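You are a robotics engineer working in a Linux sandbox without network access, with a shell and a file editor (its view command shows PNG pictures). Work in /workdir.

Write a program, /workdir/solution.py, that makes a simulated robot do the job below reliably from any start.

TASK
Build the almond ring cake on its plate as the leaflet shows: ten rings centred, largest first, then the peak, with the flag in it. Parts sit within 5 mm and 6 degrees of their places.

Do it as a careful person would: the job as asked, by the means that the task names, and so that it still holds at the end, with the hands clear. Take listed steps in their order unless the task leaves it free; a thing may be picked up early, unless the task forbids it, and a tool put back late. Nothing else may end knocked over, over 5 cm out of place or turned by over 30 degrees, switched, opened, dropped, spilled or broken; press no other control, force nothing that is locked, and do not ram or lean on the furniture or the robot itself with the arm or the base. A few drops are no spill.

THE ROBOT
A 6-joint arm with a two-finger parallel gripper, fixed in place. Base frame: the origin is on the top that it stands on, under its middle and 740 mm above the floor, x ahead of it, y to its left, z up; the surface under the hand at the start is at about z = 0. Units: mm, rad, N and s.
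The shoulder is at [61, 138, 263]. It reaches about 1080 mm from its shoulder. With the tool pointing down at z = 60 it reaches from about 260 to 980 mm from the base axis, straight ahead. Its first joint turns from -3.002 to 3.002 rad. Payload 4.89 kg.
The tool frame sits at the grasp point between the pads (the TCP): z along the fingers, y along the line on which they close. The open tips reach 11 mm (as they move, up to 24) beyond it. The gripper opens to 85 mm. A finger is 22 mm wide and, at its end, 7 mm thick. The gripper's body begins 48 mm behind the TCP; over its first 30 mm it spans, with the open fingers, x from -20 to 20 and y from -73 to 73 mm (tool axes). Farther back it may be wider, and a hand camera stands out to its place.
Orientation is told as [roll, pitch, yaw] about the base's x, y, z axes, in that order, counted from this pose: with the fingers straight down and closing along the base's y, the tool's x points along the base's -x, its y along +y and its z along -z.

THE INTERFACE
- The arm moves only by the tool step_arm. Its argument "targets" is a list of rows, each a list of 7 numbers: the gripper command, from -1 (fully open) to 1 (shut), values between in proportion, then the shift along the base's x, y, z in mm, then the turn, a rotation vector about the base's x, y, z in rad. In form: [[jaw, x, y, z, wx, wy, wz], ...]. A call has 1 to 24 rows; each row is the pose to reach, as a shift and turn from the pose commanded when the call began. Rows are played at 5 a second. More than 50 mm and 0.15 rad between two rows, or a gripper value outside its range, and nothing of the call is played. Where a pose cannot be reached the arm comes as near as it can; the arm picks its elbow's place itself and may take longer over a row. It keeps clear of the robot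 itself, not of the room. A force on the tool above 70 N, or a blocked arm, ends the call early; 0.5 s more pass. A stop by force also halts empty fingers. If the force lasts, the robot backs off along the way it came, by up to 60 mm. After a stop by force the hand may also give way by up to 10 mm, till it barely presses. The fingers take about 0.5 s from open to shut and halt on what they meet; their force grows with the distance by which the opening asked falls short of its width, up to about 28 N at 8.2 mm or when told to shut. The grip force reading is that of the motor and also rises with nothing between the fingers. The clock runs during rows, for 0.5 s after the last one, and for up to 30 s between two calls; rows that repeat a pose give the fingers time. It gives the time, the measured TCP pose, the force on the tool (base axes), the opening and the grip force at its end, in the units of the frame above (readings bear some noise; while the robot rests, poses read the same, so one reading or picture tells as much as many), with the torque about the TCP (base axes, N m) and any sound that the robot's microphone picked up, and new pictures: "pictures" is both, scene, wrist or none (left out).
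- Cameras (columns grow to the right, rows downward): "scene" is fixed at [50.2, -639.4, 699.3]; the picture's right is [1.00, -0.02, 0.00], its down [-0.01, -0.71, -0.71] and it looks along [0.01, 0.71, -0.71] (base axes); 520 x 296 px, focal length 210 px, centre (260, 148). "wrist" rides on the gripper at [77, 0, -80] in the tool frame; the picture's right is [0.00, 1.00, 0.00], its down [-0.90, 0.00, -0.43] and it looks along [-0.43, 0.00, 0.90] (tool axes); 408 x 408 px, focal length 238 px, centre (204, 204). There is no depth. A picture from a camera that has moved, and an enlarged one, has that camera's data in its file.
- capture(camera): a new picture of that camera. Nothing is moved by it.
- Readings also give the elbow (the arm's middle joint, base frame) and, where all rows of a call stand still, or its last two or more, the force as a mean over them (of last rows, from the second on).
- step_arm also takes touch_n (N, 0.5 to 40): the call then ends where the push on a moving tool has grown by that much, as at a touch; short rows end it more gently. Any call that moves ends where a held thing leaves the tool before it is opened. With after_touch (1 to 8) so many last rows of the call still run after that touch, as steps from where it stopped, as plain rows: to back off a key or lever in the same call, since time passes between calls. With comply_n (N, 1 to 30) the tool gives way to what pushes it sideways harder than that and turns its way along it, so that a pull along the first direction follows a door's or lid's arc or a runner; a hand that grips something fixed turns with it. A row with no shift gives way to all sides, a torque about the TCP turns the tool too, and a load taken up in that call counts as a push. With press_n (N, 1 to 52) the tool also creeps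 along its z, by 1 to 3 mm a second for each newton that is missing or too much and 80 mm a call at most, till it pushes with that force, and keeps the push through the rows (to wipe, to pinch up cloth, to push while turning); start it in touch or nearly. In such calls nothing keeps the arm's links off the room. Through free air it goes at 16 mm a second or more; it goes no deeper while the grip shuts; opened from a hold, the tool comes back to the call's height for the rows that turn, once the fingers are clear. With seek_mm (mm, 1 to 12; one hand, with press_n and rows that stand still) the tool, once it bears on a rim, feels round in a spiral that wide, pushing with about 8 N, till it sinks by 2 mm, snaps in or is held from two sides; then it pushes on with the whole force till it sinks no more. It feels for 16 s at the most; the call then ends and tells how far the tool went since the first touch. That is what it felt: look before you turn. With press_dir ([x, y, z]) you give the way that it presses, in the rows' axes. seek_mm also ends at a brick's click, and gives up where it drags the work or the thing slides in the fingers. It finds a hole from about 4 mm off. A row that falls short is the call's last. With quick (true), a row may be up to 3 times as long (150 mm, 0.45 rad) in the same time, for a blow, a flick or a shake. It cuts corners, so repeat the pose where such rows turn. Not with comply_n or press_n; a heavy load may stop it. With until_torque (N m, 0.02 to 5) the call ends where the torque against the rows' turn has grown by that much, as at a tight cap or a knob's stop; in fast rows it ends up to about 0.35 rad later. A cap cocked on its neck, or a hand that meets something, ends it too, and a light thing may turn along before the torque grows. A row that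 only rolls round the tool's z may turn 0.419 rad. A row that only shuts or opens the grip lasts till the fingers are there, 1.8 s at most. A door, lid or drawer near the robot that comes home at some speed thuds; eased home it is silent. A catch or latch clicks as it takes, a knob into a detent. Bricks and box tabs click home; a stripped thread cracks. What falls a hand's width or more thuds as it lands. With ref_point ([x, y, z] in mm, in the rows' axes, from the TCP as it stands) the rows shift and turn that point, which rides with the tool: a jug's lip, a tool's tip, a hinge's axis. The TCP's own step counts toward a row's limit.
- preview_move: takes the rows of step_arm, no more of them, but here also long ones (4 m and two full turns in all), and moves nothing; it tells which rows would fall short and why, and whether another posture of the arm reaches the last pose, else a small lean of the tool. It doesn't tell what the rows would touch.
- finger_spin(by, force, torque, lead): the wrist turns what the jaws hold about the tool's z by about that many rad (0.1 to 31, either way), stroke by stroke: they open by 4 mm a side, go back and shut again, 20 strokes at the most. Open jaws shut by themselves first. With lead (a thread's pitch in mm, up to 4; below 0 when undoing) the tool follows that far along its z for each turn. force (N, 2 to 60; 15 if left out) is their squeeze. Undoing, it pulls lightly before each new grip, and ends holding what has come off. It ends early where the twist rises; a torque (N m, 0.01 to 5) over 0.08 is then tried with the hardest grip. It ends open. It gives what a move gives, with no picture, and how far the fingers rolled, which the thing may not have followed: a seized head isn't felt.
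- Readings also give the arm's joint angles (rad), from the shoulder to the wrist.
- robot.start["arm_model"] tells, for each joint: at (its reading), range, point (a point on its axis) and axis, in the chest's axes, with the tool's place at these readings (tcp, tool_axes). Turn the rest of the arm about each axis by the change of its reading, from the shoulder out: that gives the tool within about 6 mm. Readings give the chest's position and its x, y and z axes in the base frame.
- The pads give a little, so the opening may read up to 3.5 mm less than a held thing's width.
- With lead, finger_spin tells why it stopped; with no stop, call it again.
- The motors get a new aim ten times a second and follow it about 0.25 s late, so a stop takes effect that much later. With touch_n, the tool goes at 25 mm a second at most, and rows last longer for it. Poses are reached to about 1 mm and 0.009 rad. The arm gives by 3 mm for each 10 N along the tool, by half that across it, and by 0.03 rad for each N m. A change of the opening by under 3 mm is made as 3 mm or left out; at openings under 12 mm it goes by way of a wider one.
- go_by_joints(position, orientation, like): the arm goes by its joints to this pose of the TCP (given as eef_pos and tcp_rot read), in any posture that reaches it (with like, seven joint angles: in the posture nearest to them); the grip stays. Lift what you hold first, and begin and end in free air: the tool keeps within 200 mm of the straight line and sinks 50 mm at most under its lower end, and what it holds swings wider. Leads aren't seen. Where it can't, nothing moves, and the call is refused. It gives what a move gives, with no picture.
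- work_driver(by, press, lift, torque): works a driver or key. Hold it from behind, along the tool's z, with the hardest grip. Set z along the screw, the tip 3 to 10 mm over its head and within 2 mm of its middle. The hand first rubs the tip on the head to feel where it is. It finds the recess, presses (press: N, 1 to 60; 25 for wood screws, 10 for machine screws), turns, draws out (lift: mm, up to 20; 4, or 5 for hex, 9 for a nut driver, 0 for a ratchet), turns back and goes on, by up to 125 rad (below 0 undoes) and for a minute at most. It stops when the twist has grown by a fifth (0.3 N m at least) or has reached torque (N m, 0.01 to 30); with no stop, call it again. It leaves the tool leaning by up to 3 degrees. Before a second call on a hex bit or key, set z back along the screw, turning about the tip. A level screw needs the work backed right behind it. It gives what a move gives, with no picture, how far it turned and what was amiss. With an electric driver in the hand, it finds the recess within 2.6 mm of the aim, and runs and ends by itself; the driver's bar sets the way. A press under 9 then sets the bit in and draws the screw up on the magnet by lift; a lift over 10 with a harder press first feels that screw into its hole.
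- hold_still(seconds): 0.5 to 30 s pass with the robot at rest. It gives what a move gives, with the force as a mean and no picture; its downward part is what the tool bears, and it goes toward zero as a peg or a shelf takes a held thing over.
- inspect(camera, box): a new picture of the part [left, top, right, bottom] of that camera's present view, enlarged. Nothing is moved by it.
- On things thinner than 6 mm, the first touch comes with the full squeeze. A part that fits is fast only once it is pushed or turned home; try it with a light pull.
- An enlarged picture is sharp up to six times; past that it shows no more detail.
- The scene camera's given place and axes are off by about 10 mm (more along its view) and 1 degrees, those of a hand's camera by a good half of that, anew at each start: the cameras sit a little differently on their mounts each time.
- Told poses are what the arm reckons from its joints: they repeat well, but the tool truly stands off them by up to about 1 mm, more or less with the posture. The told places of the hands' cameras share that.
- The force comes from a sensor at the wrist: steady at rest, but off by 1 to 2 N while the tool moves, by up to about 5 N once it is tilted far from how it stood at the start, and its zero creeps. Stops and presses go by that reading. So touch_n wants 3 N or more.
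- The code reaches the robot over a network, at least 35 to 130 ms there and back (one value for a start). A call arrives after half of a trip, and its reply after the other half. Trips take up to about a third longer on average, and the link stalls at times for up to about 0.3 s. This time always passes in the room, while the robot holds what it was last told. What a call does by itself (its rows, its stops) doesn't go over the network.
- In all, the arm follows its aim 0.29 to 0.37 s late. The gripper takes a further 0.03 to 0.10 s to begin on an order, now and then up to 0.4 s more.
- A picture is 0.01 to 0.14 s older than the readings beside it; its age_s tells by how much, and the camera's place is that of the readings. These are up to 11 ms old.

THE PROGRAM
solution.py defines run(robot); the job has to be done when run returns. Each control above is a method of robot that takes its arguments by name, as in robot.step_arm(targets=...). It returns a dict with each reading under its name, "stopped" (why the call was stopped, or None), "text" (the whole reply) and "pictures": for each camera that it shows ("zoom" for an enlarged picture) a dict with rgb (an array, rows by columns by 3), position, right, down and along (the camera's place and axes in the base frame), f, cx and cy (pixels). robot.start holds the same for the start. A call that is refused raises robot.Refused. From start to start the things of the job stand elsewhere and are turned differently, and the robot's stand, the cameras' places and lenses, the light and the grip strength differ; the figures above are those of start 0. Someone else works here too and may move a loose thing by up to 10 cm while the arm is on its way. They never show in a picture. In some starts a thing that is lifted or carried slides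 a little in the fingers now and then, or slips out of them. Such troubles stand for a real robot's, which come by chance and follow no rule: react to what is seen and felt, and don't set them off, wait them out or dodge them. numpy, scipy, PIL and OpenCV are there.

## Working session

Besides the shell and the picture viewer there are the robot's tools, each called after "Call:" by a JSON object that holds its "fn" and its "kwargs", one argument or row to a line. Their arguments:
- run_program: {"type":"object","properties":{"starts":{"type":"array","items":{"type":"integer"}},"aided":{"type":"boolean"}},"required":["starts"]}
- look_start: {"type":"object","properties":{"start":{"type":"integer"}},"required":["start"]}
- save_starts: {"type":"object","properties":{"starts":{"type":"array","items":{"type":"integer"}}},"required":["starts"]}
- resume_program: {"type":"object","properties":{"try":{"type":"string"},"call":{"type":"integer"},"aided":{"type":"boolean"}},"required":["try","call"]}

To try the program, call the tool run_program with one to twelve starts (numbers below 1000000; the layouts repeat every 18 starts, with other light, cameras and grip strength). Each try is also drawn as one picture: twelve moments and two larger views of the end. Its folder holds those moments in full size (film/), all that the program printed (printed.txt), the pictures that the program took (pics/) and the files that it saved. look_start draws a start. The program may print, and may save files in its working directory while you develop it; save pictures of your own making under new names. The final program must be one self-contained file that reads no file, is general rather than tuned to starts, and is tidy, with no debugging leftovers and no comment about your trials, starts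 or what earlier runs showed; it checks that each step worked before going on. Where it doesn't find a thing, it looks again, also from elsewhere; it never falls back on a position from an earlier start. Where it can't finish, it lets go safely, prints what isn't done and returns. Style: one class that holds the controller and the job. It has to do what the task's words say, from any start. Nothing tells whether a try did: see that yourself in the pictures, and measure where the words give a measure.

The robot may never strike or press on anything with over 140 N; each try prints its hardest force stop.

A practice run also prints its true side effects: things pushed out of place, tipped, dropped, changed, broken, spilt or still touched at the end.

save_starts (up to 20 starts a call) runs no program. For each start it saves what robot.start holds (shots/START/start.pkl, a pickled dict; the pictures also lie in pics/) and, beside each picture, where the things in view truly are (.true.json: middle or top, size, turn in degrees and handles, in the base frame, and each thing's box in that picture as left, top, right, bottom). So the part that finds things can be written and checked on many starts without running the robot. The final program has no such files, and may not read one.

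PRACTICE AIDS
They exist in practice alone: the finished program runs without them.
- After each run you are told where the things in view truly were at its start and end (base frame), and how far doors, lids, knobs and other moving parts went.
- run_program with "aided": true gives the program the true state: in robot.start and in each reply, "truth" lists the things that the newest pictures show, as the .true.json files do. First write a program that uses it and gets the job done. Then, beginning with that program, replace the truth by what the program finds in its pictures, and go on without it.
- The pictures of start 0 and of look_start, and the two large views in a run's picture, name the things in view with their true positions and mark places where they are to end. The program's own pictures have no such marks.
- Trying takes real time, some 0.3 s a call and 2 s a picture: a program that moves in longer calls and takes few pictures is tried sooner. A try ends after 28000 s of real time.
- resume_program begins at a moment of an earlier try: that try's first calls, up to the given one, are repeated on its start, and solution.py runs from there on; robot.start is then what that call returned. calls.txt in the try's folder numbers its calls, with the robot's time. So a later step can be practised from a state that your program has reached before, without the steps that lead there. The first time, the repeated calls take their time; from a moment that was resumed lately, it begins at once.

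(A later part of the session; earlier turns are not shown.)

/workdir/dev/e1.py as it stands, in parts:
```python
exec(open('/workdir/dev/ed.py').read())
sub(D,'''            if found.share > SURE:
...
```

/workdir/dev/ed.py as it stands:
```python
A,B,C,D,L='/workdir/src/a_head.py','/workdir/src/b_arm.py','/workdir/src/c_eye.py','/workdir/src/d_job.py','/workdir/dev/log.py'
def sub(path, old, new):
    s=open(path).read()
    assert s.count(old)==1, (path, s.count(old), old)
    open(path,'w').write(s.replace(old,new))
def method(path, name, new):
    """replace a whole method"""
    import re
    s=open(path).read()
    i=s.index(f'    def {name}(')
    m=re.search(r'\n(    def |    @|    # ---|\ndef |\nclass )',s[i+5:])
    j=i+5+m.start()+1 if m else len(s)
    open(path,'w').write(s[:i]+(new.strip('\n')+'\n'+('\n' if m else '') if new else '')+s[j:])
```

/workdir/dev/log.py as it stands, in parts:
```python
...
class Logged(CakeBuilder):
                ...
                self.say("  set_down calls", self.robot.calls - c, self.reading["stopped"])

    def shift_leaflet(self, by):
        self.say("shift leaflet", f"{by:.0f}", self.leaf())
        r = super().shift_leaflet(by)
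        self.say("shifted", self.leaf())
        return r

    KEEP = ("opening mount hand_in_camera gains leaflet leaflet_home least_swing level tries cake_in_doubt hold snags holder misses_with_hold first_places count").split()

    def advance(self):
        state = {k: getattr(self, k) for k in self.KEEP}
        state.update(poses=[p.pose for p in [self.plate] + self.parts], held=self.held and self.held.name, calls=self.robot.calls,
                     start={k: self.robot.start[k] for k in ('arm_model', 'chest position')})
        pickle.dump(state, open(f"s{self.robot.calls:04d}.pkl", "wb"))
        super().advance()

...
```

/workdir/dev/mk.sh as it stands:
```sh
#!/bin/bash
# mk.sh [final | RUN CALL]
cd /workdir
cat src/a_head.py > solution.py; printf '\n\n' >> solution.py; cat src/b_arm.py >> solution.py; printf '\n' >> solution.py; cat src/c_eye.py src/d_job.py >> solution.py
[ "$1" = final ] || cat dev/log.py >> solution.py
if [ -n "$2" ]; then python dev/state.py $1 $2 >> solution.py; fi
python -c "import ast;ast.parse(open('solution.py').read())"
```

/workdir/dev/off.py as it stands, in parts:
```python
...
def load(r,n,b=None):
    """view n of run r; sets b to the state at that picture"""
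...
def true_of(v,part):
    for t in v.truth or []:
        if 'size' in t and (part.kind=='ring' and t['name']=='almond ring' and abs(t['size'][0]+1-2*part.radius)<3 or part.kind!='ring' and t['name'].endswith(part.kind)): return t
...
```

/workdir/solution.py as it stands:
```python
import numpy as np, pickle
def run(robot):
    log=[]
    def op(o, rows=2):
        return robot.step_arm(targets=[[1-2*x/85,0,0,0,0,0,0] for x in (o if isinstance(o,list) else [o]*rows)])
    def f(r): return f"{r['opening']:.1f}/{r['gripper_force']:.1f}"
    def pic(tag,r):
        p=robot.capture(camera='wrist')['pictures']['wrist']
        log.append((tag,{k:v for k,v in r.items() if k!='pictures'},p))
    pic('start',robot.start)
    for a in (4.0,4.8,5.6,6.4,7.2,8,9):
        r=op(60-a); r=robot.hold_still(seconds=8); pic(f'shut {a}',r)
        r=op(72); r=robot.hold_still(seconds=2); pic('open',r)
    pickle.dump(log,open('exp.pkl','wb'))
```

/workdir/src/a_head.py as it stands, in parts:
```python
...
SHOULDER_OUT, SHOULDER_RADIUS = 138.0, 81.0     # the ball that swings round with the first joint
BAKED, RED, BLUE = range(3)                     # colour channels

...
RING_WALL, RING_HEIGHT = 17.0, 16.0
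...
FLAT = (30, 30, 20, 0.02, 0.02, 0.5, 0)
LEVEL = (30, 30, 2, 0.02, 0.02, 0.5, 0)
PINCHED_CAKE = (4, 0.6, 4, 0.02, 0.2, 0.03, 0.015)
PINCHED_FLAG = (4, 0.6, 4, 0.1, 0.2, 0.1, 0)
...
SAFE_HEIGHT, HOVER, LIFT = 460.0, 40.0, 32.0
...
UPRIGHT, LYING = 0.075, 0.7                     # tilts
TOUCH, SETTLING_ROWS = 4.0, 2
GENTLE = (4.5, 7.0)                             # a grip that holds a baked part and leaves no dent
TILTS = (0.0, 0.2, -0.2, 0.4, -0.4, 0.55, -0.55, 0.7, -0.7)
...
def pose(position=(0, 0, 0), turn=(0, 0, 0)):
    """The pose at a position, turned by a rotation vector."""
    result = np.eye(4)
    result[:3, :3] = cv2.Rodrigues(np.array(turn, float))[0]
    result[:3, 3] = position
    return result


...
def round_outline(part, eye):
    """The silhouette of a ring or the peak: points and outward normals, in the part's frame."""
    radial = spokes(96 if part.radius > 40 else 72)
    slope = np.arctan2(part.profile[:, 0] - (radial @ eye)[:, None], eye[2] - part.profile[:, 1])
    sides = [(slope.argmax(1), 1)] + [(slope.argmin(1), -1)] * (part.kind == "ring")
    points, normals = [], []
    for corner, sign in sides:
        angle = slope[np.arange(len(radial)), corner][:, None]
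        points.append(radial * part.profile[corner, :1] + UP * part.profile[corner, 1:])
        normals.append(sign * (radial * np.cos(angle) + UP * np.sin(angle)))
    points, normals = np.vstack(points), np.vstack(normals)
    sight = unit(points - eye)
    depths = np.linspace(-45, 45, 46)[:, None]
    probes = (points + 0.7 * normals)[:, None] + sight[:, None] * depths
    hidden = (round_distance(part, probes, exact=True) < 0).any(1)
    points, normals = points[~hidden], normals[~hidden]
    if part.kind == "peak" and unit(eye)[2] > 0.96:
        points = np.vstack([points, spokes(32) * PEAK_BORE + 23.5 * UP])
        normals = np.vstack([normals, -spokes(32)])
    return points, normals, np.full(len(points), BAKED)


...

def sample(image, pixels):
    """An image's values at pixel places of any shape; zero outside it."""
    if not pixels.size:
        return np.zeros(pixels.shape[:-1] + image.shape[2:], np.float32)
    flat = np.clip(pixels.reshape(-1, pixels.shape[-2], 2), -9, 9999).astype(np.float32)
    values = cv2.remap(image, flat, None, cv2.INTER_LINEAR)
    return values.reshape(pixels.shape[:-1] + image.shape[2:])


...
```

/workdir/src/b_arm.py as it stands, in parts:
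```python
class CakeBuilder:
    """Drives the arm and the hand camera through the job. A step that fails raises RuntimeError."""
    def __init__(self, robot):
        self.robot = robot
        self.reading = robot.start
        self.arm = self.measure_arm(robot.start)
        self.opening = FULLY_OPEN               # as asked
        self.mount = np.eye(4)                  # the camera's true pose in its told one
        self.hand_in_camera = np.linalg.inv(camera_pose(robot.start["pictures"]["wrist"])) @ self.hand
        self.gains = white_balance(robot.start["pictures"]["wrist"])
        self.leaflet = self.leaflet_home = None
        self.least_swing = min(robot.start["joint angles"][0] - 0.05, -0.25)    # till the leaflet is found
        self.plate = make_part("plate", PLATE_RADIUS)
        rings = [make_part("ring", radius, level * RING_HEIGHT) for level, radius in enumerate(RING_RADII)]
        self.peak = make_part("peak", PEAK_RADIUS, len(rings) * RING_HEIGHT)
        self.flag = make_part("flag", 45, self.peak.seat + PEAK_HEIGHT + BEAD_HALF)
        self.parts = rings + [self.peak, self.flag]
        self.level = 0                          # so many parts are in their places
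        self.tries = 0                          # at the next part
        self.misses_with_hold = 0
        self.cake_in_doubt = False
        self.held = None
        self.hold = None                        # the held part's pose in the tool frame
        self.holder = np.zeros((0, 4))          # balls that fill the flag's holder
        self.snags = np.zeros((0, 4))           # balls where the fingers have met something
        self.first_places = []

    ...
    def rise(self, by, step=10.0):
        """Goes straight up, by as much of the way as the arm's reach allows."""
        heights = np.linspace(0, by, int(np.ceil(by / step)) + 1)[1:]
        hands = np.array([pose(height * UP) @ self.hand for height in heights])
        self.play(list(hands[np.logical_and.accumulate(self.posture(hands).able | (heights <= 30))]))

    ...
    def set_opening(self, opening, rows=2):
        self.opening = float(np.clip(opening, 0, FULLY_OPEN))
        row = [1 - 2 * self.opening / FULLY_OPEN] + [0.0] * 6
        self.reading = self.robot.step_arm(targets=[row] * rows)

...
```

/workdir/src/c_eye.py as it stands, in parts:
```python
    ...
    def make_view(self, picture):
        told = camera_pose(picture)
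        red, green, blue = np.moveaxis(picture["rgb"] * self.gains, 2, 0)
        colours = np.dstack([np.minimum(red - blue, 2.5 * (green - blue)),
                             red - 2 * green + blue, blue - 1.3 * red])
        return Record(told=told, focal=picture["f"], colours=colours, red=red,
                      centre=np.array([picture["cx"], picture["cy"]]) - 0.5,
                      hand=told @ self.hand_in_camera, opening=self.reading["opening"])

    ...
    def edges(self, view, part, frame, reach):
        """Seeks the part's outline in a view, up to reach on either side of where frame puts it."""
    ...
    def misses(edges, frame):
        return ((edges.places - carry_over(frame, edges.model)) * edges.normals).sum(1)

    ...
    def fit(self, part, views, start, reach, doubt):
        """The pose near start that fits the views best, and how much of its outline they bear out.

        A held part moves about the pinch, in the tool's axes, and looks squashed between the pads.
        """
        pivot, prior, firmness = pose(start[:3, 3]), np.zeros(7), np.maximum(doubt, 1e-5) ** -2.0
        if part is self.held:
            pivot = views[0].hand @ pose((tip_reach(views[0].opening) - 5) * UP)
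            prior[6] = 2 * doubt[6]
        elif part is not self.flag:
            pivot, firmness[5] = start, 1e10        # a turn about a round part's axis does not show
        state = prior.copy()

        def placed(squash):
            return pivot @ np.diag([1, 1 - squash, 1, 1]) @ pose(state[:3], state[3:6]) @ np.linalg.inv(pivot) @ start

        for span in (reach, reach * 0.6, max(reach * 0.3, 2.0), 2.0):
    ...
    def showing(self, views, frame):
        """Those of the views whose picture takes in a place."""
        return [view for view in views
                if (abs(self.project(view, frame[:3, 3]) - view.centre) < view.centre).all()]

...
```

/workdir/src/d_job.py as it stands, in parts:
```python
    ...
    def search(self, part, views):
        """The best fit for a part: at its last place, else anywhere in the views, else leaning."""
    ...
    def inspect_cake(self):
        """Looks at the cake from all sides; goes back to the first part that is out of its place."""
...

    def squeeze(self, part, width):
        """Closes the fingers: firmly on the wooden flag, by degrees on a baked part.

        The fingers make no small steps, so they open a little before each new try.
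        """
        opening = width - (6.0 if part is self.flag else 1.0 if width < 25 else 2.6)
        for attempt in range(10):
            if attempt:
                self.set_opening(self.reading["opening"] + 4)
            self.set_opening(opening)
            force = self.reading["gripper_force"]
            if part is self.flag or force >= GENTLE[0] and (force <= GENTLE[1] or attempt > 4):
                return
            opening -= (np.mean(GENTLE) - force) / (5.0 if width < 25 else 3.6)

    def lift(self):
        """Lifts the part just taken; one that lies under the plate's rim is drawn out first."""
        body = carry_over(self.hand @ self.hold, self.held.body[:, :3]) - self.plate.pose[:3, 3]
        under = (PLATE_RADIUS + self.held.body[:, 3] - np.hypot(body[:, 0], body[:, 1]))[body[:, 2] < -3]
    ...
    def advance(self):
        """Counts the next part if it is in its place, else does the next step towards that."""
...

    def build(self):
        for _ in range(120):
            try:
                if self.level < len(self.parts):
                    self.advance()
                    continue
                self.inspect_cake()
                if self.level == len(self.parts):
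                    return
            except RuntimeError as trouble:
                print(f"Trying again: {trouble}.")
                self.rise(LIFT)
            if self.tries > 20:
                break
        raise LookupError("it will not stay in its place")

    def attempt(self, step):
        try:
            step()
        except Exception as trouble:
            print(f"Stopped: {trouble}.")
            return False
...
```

View /workdir/dev/m.png

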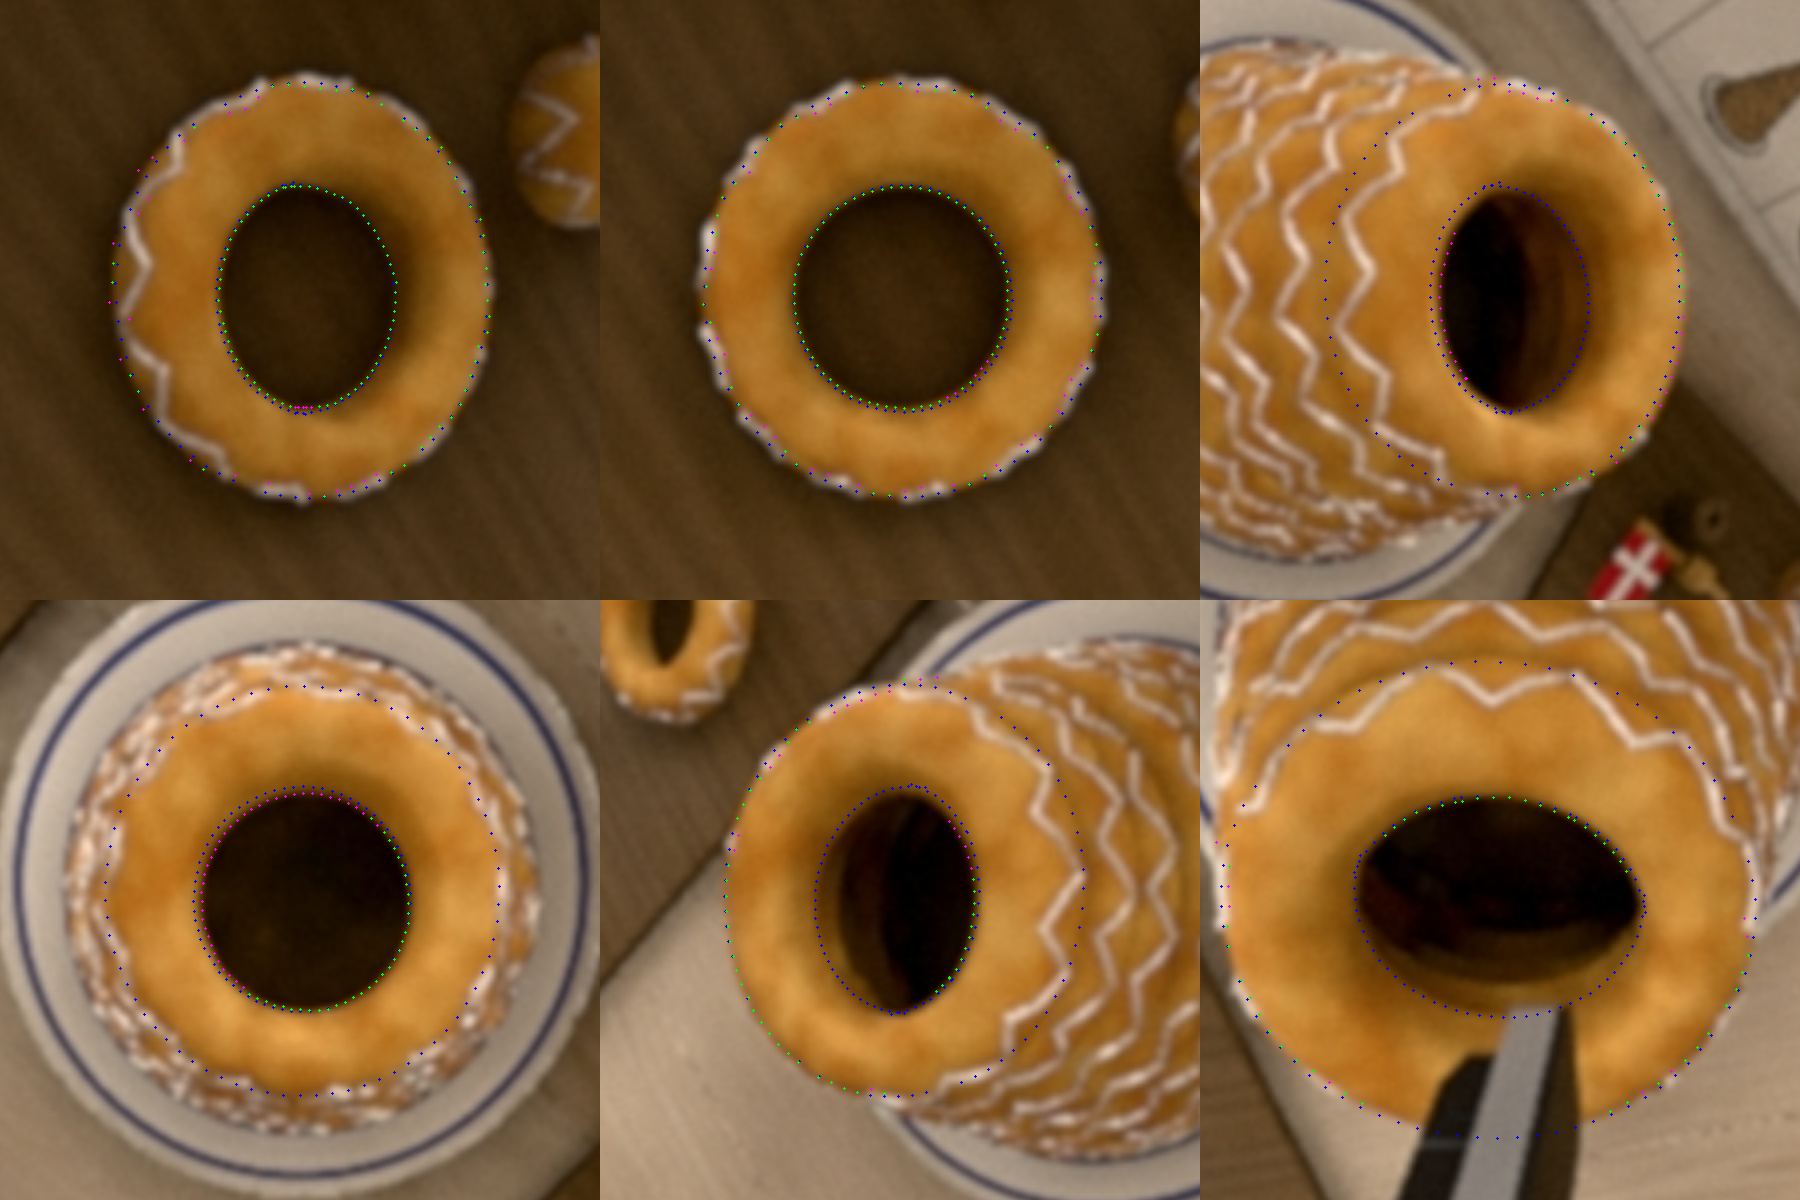

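```bash
cd /workdir; cat > dev/looks.py <<'E'
exec(open('/workdir/dev/off.py').read())
import re
def looks(runs):
    for run in runs:
      for d in sorted(glob.glob(f'/workdir/runs/{int(run):03d}_start*')):
        r=os.path.basename(d)
        for l in open(d+'/log.txt' if os.path.exists(d+'/log.txt') else d+'/printed.txt'):
            m=re.search(r' p(\d+) c\d+\] look (\d+ mm ring|peak) .*share ([\d.]+).* T0 seat-off (\[?)',l)
            if m:
                n=int(m[1]); b=None; vs=[]
                for k in range(n-(2 if m[4] else 1),n+1):
                    b,v=load(r,k,b); vs.append(v)
                part=next(p for p in b.parts if p.name==m[2]); t=true_of(v,part)
                T=pose(np.array(t['centre'])-(0,0,8 if part.kind=='ring' else 12.5))
                if len(b.showing(vs,T))==len(vs): yield r,n,b,vs,part,T,bool(m[4])
E
cat > dev/t3.py <<'E'
exec(open('/workdir/dev/looks.py').read())
import collections
G=float(sys.argv[1])
def make_view(self,picture,old=CakeBuilder.make_view):
    p=dict(picture); g=self.gains
    if G!=1: p['rgb']=(200*(picture['rgb']*g/200)**G/g).astype(np.float32)
    return old(self,p)
CakeBuilder.make_view=make_view
S=collections.defaultdict(list)
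for r,n,b,vs,part,T,cake in looks((34,35)):
    if part.kind!='ring': continue
    f=b.fit(part,vs,T,4.,FLAT); mi=[];mo=[]
    for v in vs:
        e=b.edges(v,part,f.pose,2.5); m=b.misses(e,f.pose); inner=np.hypot(*e.model[:,:2].T)<part.radius-8.5
        mi+=list(m[inner]); mo+=list(m[~inner])
    S[r,cake].append((np.median(mi) if mi else 0,np.median(mo) if mo else 0,f.share,(f.pose-T)[2,3],np.linalg.norm((f.pose-T)[:2,3])))
for r in sorted({k[0] for k in S}):
    print(f'{r:12s}',' || '.join('in %5.2f out %5.2f share %.2f min %.2f dz %4.1f'%(*np.median(S[r,c],0)[:3],np.min(S[r,c],0)[2],np.median(S[r,c],0)[3]) if S[r,c] else '' for c in (False,True)))
E
python3 dev/t3.py 1 > /tmp/a.txt & python3 dev/t3.py 1.8 > /tmp/b.txt; wait; cat /tmp/a.txt; echo; cat /tmp/b.txt
```

```text
034_start15  in  0.06 out -0.39 share 0.85 min 0.80 dz  0.2 || in  0.21 out -0.11 share 0.92 min 0.72 dz  0.2
034_start16  in  0.10 out -0.40 share 0.85 min 0.80 dz  0.4 || in  0.36 out -0.12 share 0.91 min 0.65 dz  0.7
034_start31  in  0.11 out -0.47 share 0.85 min 0.81 dz -0.2 || in  0.37 out -0.13 share 0.95 min 0.90 dz  0.2
034_start4   in  0.08 out -0.48 share 0.84 min 0.82 dz  0.1 || in  0.31 out -0.14 share 0.94 min 0.89 dz  0.3
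034_start5   in  0.24 out -0.44 share 0.83 min 0.62 dz -0.9 || in  0.59 out -0.17 share 0.85 min 0.68 dz -0.2
034_start6   in  0.21 out -0.49 share 0.83 min 0.75 dz -1.0 || in  0.45 out -0.13 share 0.94 min 0.85 dz -0.1
034_start8   in  0.12 out -0.42 share 0.85 min 0.80 dz -0.3 || in  0.33 out -0.14 share 0.95 min 0.90 dz  0.1
034_start9   in  0.07 out -0.45 share 0.86 min 0.82 dz -0.1 || in  0.43 out -0.09 share 0.91 min 0.64 dz  0.4
035_start17  in  0.05 out -0.44 share 0.85 min 0.79 dz -0.7 || in  0.33 out -0.08 share 0.94 min 0.91 dz  0.1
035_start33  in  0.27 out -0.46 share 0.83 min 0.72 dz -0.7 || in  0.56 out -0.12 share 0.91 min 0.86 dz  0.2
035_start36  in  0.01 out -0.37 share 0.91 min 0.91 dz -0.4 || 
035_start37  in  0.01 out -0.49 share 0.62 min 0.60 dz -4.0 || in -0.04 out -0.14 share 0.93 min 0.59 dz  0.0
035_start4   in  0.04 out -0.45 share 0.85 min 0.82 dz  0.1 || in  0.24 out -0.15 share 0.92 min 0.85 dz  0.2
035_start41  in  0.08 out -0.38 share 0.86 min 0.82 dz  0.0 || in  0.24 out -0.11 share 0.96 min 0.89 dz  0.3
035_start48  in -0.02 out -0.38 share 0.87 min 0.81 dz  0.1 || in  0.12 out -0.08 share 0.95 min 0.86 dz  0.2
035_start53  in  0.08 out -0.38 share 0.85 min 0.83 dz -0.9 || in  0.14 out -0.22 share 0.47 min 0.43 dz -0.6
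035_start7   in  0.29 out -0.39 share 0.80 min 0.76 dz -1.1 || in  0.44 out -0.25 share 0.84 min 0.58 dz -0.1

034_start15  in -0.05 out -0.12 share 0.93 min 0.81 dz  0.8 || in -0.02 out -0.00 share 0.93 min 0.89 dz  0.6
034_start16  in -0.04 out -0.22 share 0.88 min 0.76 dz  1.0 || in  0.09 out -0.07 share 0.92 min 0.64 dz  0.9
034_start31  in -0.03 out -0.20 share 0.92 min 0.82 dz  0.4 || in  0.06 out -0.02 share 0.95 min 0.90 dz  0.5
034_start4   in -0.01 out -0.28 share 0.88 min 0.81 dz  0.6 || in  0.05 out -0.08 share 0.91 min 0.88 dz  0.4
034_start5   in  0.04 out -0.28 share 0.86 min 0.77 dz -0.1 || in  0.12 out -0.05 share 0.94 min 0.90 dz  0.2
034_start6   in  0.00 out -0.23 share 0.92 min 0.79 dz -0.2 || in  0.10 out -0.02 share 0.96 min 0.94 dz  0.3
034_start8   in -0.03 out -0.23 share 0.91 min 0.82 dz  0.3 || in  0.04 out -0.01 share 0.95 min 0.90 dz  0.3
034_start9   in -0.05 out -0.27 share 0.92 min 0.85 dz  0.4 || in  0.13 out -0.12 share 0.90 min 0.64 dz  0.6
035_start17  in -0.07 out -0.20 share 0.90 min 0.83 dz  0.1 || in  0.04 out -0.04 share 0.96 min 0.93 dz  0.4
035_start33  in  0.04 out -0.30 share 0.90 min 0.79 dz  0.2 || in  0.16 out -0.04 share 0.95 min 0.87 dz  0.5
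035_start36  in -0.09 out -0.36 share 0.90 min 0.90 dz -0.1 || 
035_start37  in -0.00 out -0.59 share 0.64 min 0.62 dz -3.6 || in -0.07 out -0.06 share 0.91 min 0.63 dz  0.4
035_start4   in -0.04 out -0.28 share 0.89 min 0.82 dz  0.6 || in  0.04 out -0.09 share 0.92 min 0.89 dz  0.4
035_start41  in -0.04 out -0.19 share 0.92 min 0.85 dz  0.5 || in  0.05 out -0.04 share 0.95 min 0.87 dz  0.5
035_start48  in -0.06 out -0.10 share 0.92 min 0.81 dz  0.6 || in  0.01 out -0.04 share 0.94 min 0.75 dz  0.3
035_start53  in -0.04 out -0.25 share 0.93 min 0.92 dz -0.0 || in  0.03 out -0.17 share 0.53 min 0.46 dz -0.4
035_start7   in  0.05 out -0.28 share 0.89 min 0.82 dz -0.2 || in  0.19 out -0.15 share 0.94 min 0.89 dz  0.1
```

```bash
cd /workdir; cp -r src src_v5; cat > /tmp/e.py <<'E'
exec(open('/workdir/dev/ed.py').read())
sub(A,'BAKED, RED, BLUE = range(3)                     # colour channels','BAKED, RED, BLUE, CRUST = range(4)              # colour channels; the last is BAKED in linear light')
sub(A,'return points, normals, np.full(len(points), BAKED)','return points, normals, np.full(len(points), CRUST)')
sub(A,'GENTLE = (4.5, 7.0)                             # a grip that holds a baked part and leaves no dent',
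      'WEAK, FIRM = 4.7, 8.5                           # grip forces: too unsteady, and right for a ring\'s wall')
sub(A,'PINCHED_CAKE = (4, 0.6, 4, 0.02, 0.2, 0.03, 0.015)','PINCHED_CAKE = (4, 0.6, 4, 0.02, 0.2, 0.03, 0.015)')
sub(C,'prior[6] = 2 * doubt[6]','prior[6] = 3 * doubt[6]')
sub(C,'''        red, green, blue = np.moveaxis(picture["rgb"] * self.gains, 2, 0)
        colours = np.dstack([np.minimum(red - blue, 2.5 * (green - blue)),
                             red - 2 * green + blue, blue - 1.3 * red])
''','''        rgb = picture["rgb"] * self.gains
        red, green, blue = np.moveaxis(rgb, 2, 0)
        colours = np.dstack([brownness(rgb), red - 2 * green + blue, blue - 1.3 * red,
                             brownness(rgb ** GAMMA / NORM ** (GAMMA - 1))])
''')
sub(A,'def sample(image, pixels):','''def brownness(rgb):
    red, green, blue = np.moveaxis(rgb, 2, 0)
    return np.minimum(red - blue, 2.5 * (green - blue))


def sample(image, pixels):''')
sub(A,'TOUCH, SETTLING_ROWS = 4.0, 2','TOUCH, SETTLING_ROWS = 4.0, 2\nGAMMA, NORM = 2.0, 200')
sub(B if 'self.misses_with_hold = 0\n        self.cake' in open(B).read() else A,'        self.misses_with_hold = 0\n        self.cake','        self.bite = 2.4                         # by so much the fingers are asked to squeeze a ring\'s wall\n        self.misses_with_hold = 0\n        self.cake')
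method(D,'squeeze','''
    def squeeze(self, part, width):
        """Closes the fingers so that they hold a part and leave no dent in it.

        The fingers make no small steps, so they open a little before a new try.
        """
        wall = part is not self.flag and width < 2 * RING_WALL
        bite = self.bite if wall else 5.6
        for attempt in range(3):
            if attempt:
                self.set_opening(self.reading["opening"] + 4)
            self.set_opening(width - bite * (1 + 0.35 * attempt))
            force = self.reading["gripper_force"]
            if wall and not attempt and force > 1.0:
                self.bite += np.clip((FIRM - force) / 10, -0.4, 0.4)
            if force > WEAK:
                return
''')
method(D,'build','''
    def build(self):
        troubled = False
        for _ in range(120):
            try:
                if troubled:
                    troubled = False
                    self.rise(LIFT)
                if self.level < len(self.parts):
                    self.advance()
                    continue
                self.inspect_cake()
                if self.level == len(self.parts):
                    return
            except RuntimeError as trouble:
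                print(f"Trying again: {trouble}.")
                troubled = True
            if self.tries > 20:
                break
        raise LookupError("it will not stay in its place")
''')
sub(L,'misses_with_hold first_places','misses_with_hold bite first_places')
E
python3 /tmp/e.py
cat > dev/t3.py <<'E'
exec(open('/workdir/dev/looks.py').read())
import collections
GAMMA,NORM=float(sys.argv[1]),float(sys.argv[2])
S=collections.defaultdict(list)
for r,n,b,vs,part,T,cake in looks((34,35)):
    if r in('035_start53','035_start37'): continue
    f=b.fit(part,vs,T,4.,FLAT)
    S[part.kind if part.kind=='peak' else 'small' if part.radius<40 else 'big',cake].append((f.share,(f.pose-T)[2,3],np.linalg.norm((f.pose-T)[:2,3])))
for k in sorted(S):
    a=np.array(S[k]); print(GAMMA,NORM,k,len(a),'share',np.round(np.percentile(a[:,0],[0,5,25,50])*100),'dz %.2f %.2f'%(a[:,1].mean(),a[:,1].std()),'xy %.2f %.2f'%(a[:,2].mean(),a[:,2].max()))
E
(python3 dev/t3.py 1 200; python3 dev/t3.py 1.6 200; python3 dev/t3.py 2.2 160) > /tmp/a.txt & (python3 dev/t3.py 2 200;python3 dev/t3.py 2 140;python3 dev/t3.py 1.7 140) > /tmp/b.txt; wait; cat /tmp/a.txt /tmp/b.txt
```

```text
1.0 200.0 ('big', False) 98 share [76. 81. 84. 85.] dz -0.38 0.56 xy 0.87 1.80
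1.0 200.0 ('big', True) 99 share [58. 79. 90. 93.] dz 0.22 0.44 xy 0.79 2.29
1.0 200.0 ('peak', False) 17 share [77. 78. 80. 81.] dz -0.60 0.54 xy 0.91 1.97
1.0 200.0 ('peak', True) 13 share [90. 91. 94. 96.] dz -0.35 0.27 xy 0.92 1.88
1.0 200.0 ('small', False) 40 share [62. 72. 80. 82.] dz -0.23 0.48 xy 0.81 1.54
1.0 200.0 ('small', True) 40 share [68. 82. 91. 93.] dz -0.05 0.38 xy 0.73 1.44
1.6 200.0 ('big', False) 98 share [81. 87. 89. 90.] dz 0.13 0.48 xy 0.82 1.67
1.6 200.0 ('big', True) 99 share [64. 88. 93. 95.] dz 0.39 0.33 xy 0.79 2.49
1.6 200.0 ('peak', False) 17 share [79. 84. 88. 90.] dz -0.03 0.42 xy 0.87 1.80
1.6 200.0 ('peak', True) 13 share [92. 93. 94. 95.] dz -0.21 0.23 xy 0.91 1.92
1.6 200.0 ('small', False) 40 share [77. 78. 81. 85.] dz 0.31 0.39 xy 0.77 1.35
1.6 200.0 ('small', True) 40 share [89. 90. 91. 93.] dz 0.20 0.40 xy 0.71 1.38
2.2 160.0 ('big', False) 98 share [84. 87. 92. 94.] dz 0.51 0.48 xy 0.81 1.69
2.2 160.0 ('big', True) 99 share [63. 83. 90. 93.] dz 0.52 0.33 xy 0.79 2.61
2.2 160.0 ('peak', False) 17 share [77. 77. 92. 95.] dz 0.22 0.42 xy 0.88 1.90
2.2 160.0 ('peak', True) 13 share [83. 84. 93. 94.] dz -0.07 0.26 xy 0.82 1.74
2.2 160.0 ('small', False) 40 share [74. 82. 86. 88.] dz 0.59 0.38 xy 0.77 1.32
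2.2 160.0 ('small', True) 40 share [86. 86. 90. 92.] dz 0.45 0.46 xy 0.70 1.36
2.0 200.0 ('big', False) 98 share [80. 86. 90. 93.] dz 0.38 0.48 xy 0.82 1.68
2.0 200.0 ('big', True) 99 share [63. 85. 91. 93.] dz 0.47 0.29 xy 0.79 2.60
2.0 200.0 ('peak', False) 17 share [73. 75. 89. 91.] dz 0.15 0.43 xy 0.88 1.88
2.0 200.0 ('peak', True) 13 share [85. 86. 93. 94.] dz -0.14 0.25 xy 0.85 1.81
2.0 200.0 ('small', False) 40 share [74. 79. 83. 84.] dz 0.48 0.39 xy 0.77 1.31
2.0 200.0 ('small', True) 40 share [87. 87. 89. 93.] dz 0.37 0.44 xy 0.70 1.37
2.0 140.0 ('big', False) 98 share [83. 89. 91. 93.] dz 0.39 0.48 xy 0.82 1.68
2.0 140.0 ('big', True) 99 share [63. 85. 91. 93.] dz 0.46 0.30 xy 0.79 2.60
2.0 140.0 ('peak', False) 17 share [85. 87. 93. 94.] dz 0.17 0.43 xy 0.88 1.88
2.0 140.0 ('peak', True) 13 share [85. 86. 93. 94.] dz -0.13 0.25 xy 0.84 1.81
2.0 140.0 ('small', False) 40 share [77. 80. 86. 89.] dz 0.53 0.39 xy 0.77 1.31
2.0 140.0 ('small', True) 40 share [87. 88. 90. 93.] dz 0.36 0.44 xy 0.70 1.37
1.7 140.0 ('big', False) 98 share [85. 88. 90. 91.] dz 0.20 0.48 xy 0.82 1.68
1.7 140.0 ('big', True) 99 share [65. 87. 92. 95.] dz 0.41 0.31 xy 0.79 2.52
1.7 140.0 ('peak', False) 17 share [85. 88. 90. 92.] dz 0.03 0.42 xy 0.87 1.83
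1.7 140.0 ('peak', True) 13 share [92. 93. 95. 95.] dz -0.19 0.23 xy 0.88 1.88
1.7 140.0 ('small', False) 40 share [80. 81. 84. 87.] dz 0.39 0.40 xy 0.77 1.34
1.7 140.0 ('small', True) 40 share [87. 90. 91. 93.] dz 0.23 0.41 xy 0.71 1.37
```

```bash
cd /workdir; cat > /tmp/e.py <<'E'
exec(open('/workdir/dev/ed.py').read())
sub(A,'\nGAMMA, NORM = 2.0, 200','')
sub(C,'brownness(rgb ** GAMMA / NORM ** (GAMMA - 1))','brownness(140 * (rgb / 140) ** 1.7)')
sub(C,'''blue - 1.3 * red,
                             brownness(140''','''blue - 1.3 * red,
                             brownness(140''')
E
python3 /tmp/e.py; dev/mk.sh; python3 -c "import ast;ast.parse(open('/workdir/solution.py').read())"
```

```text
(no output)
```

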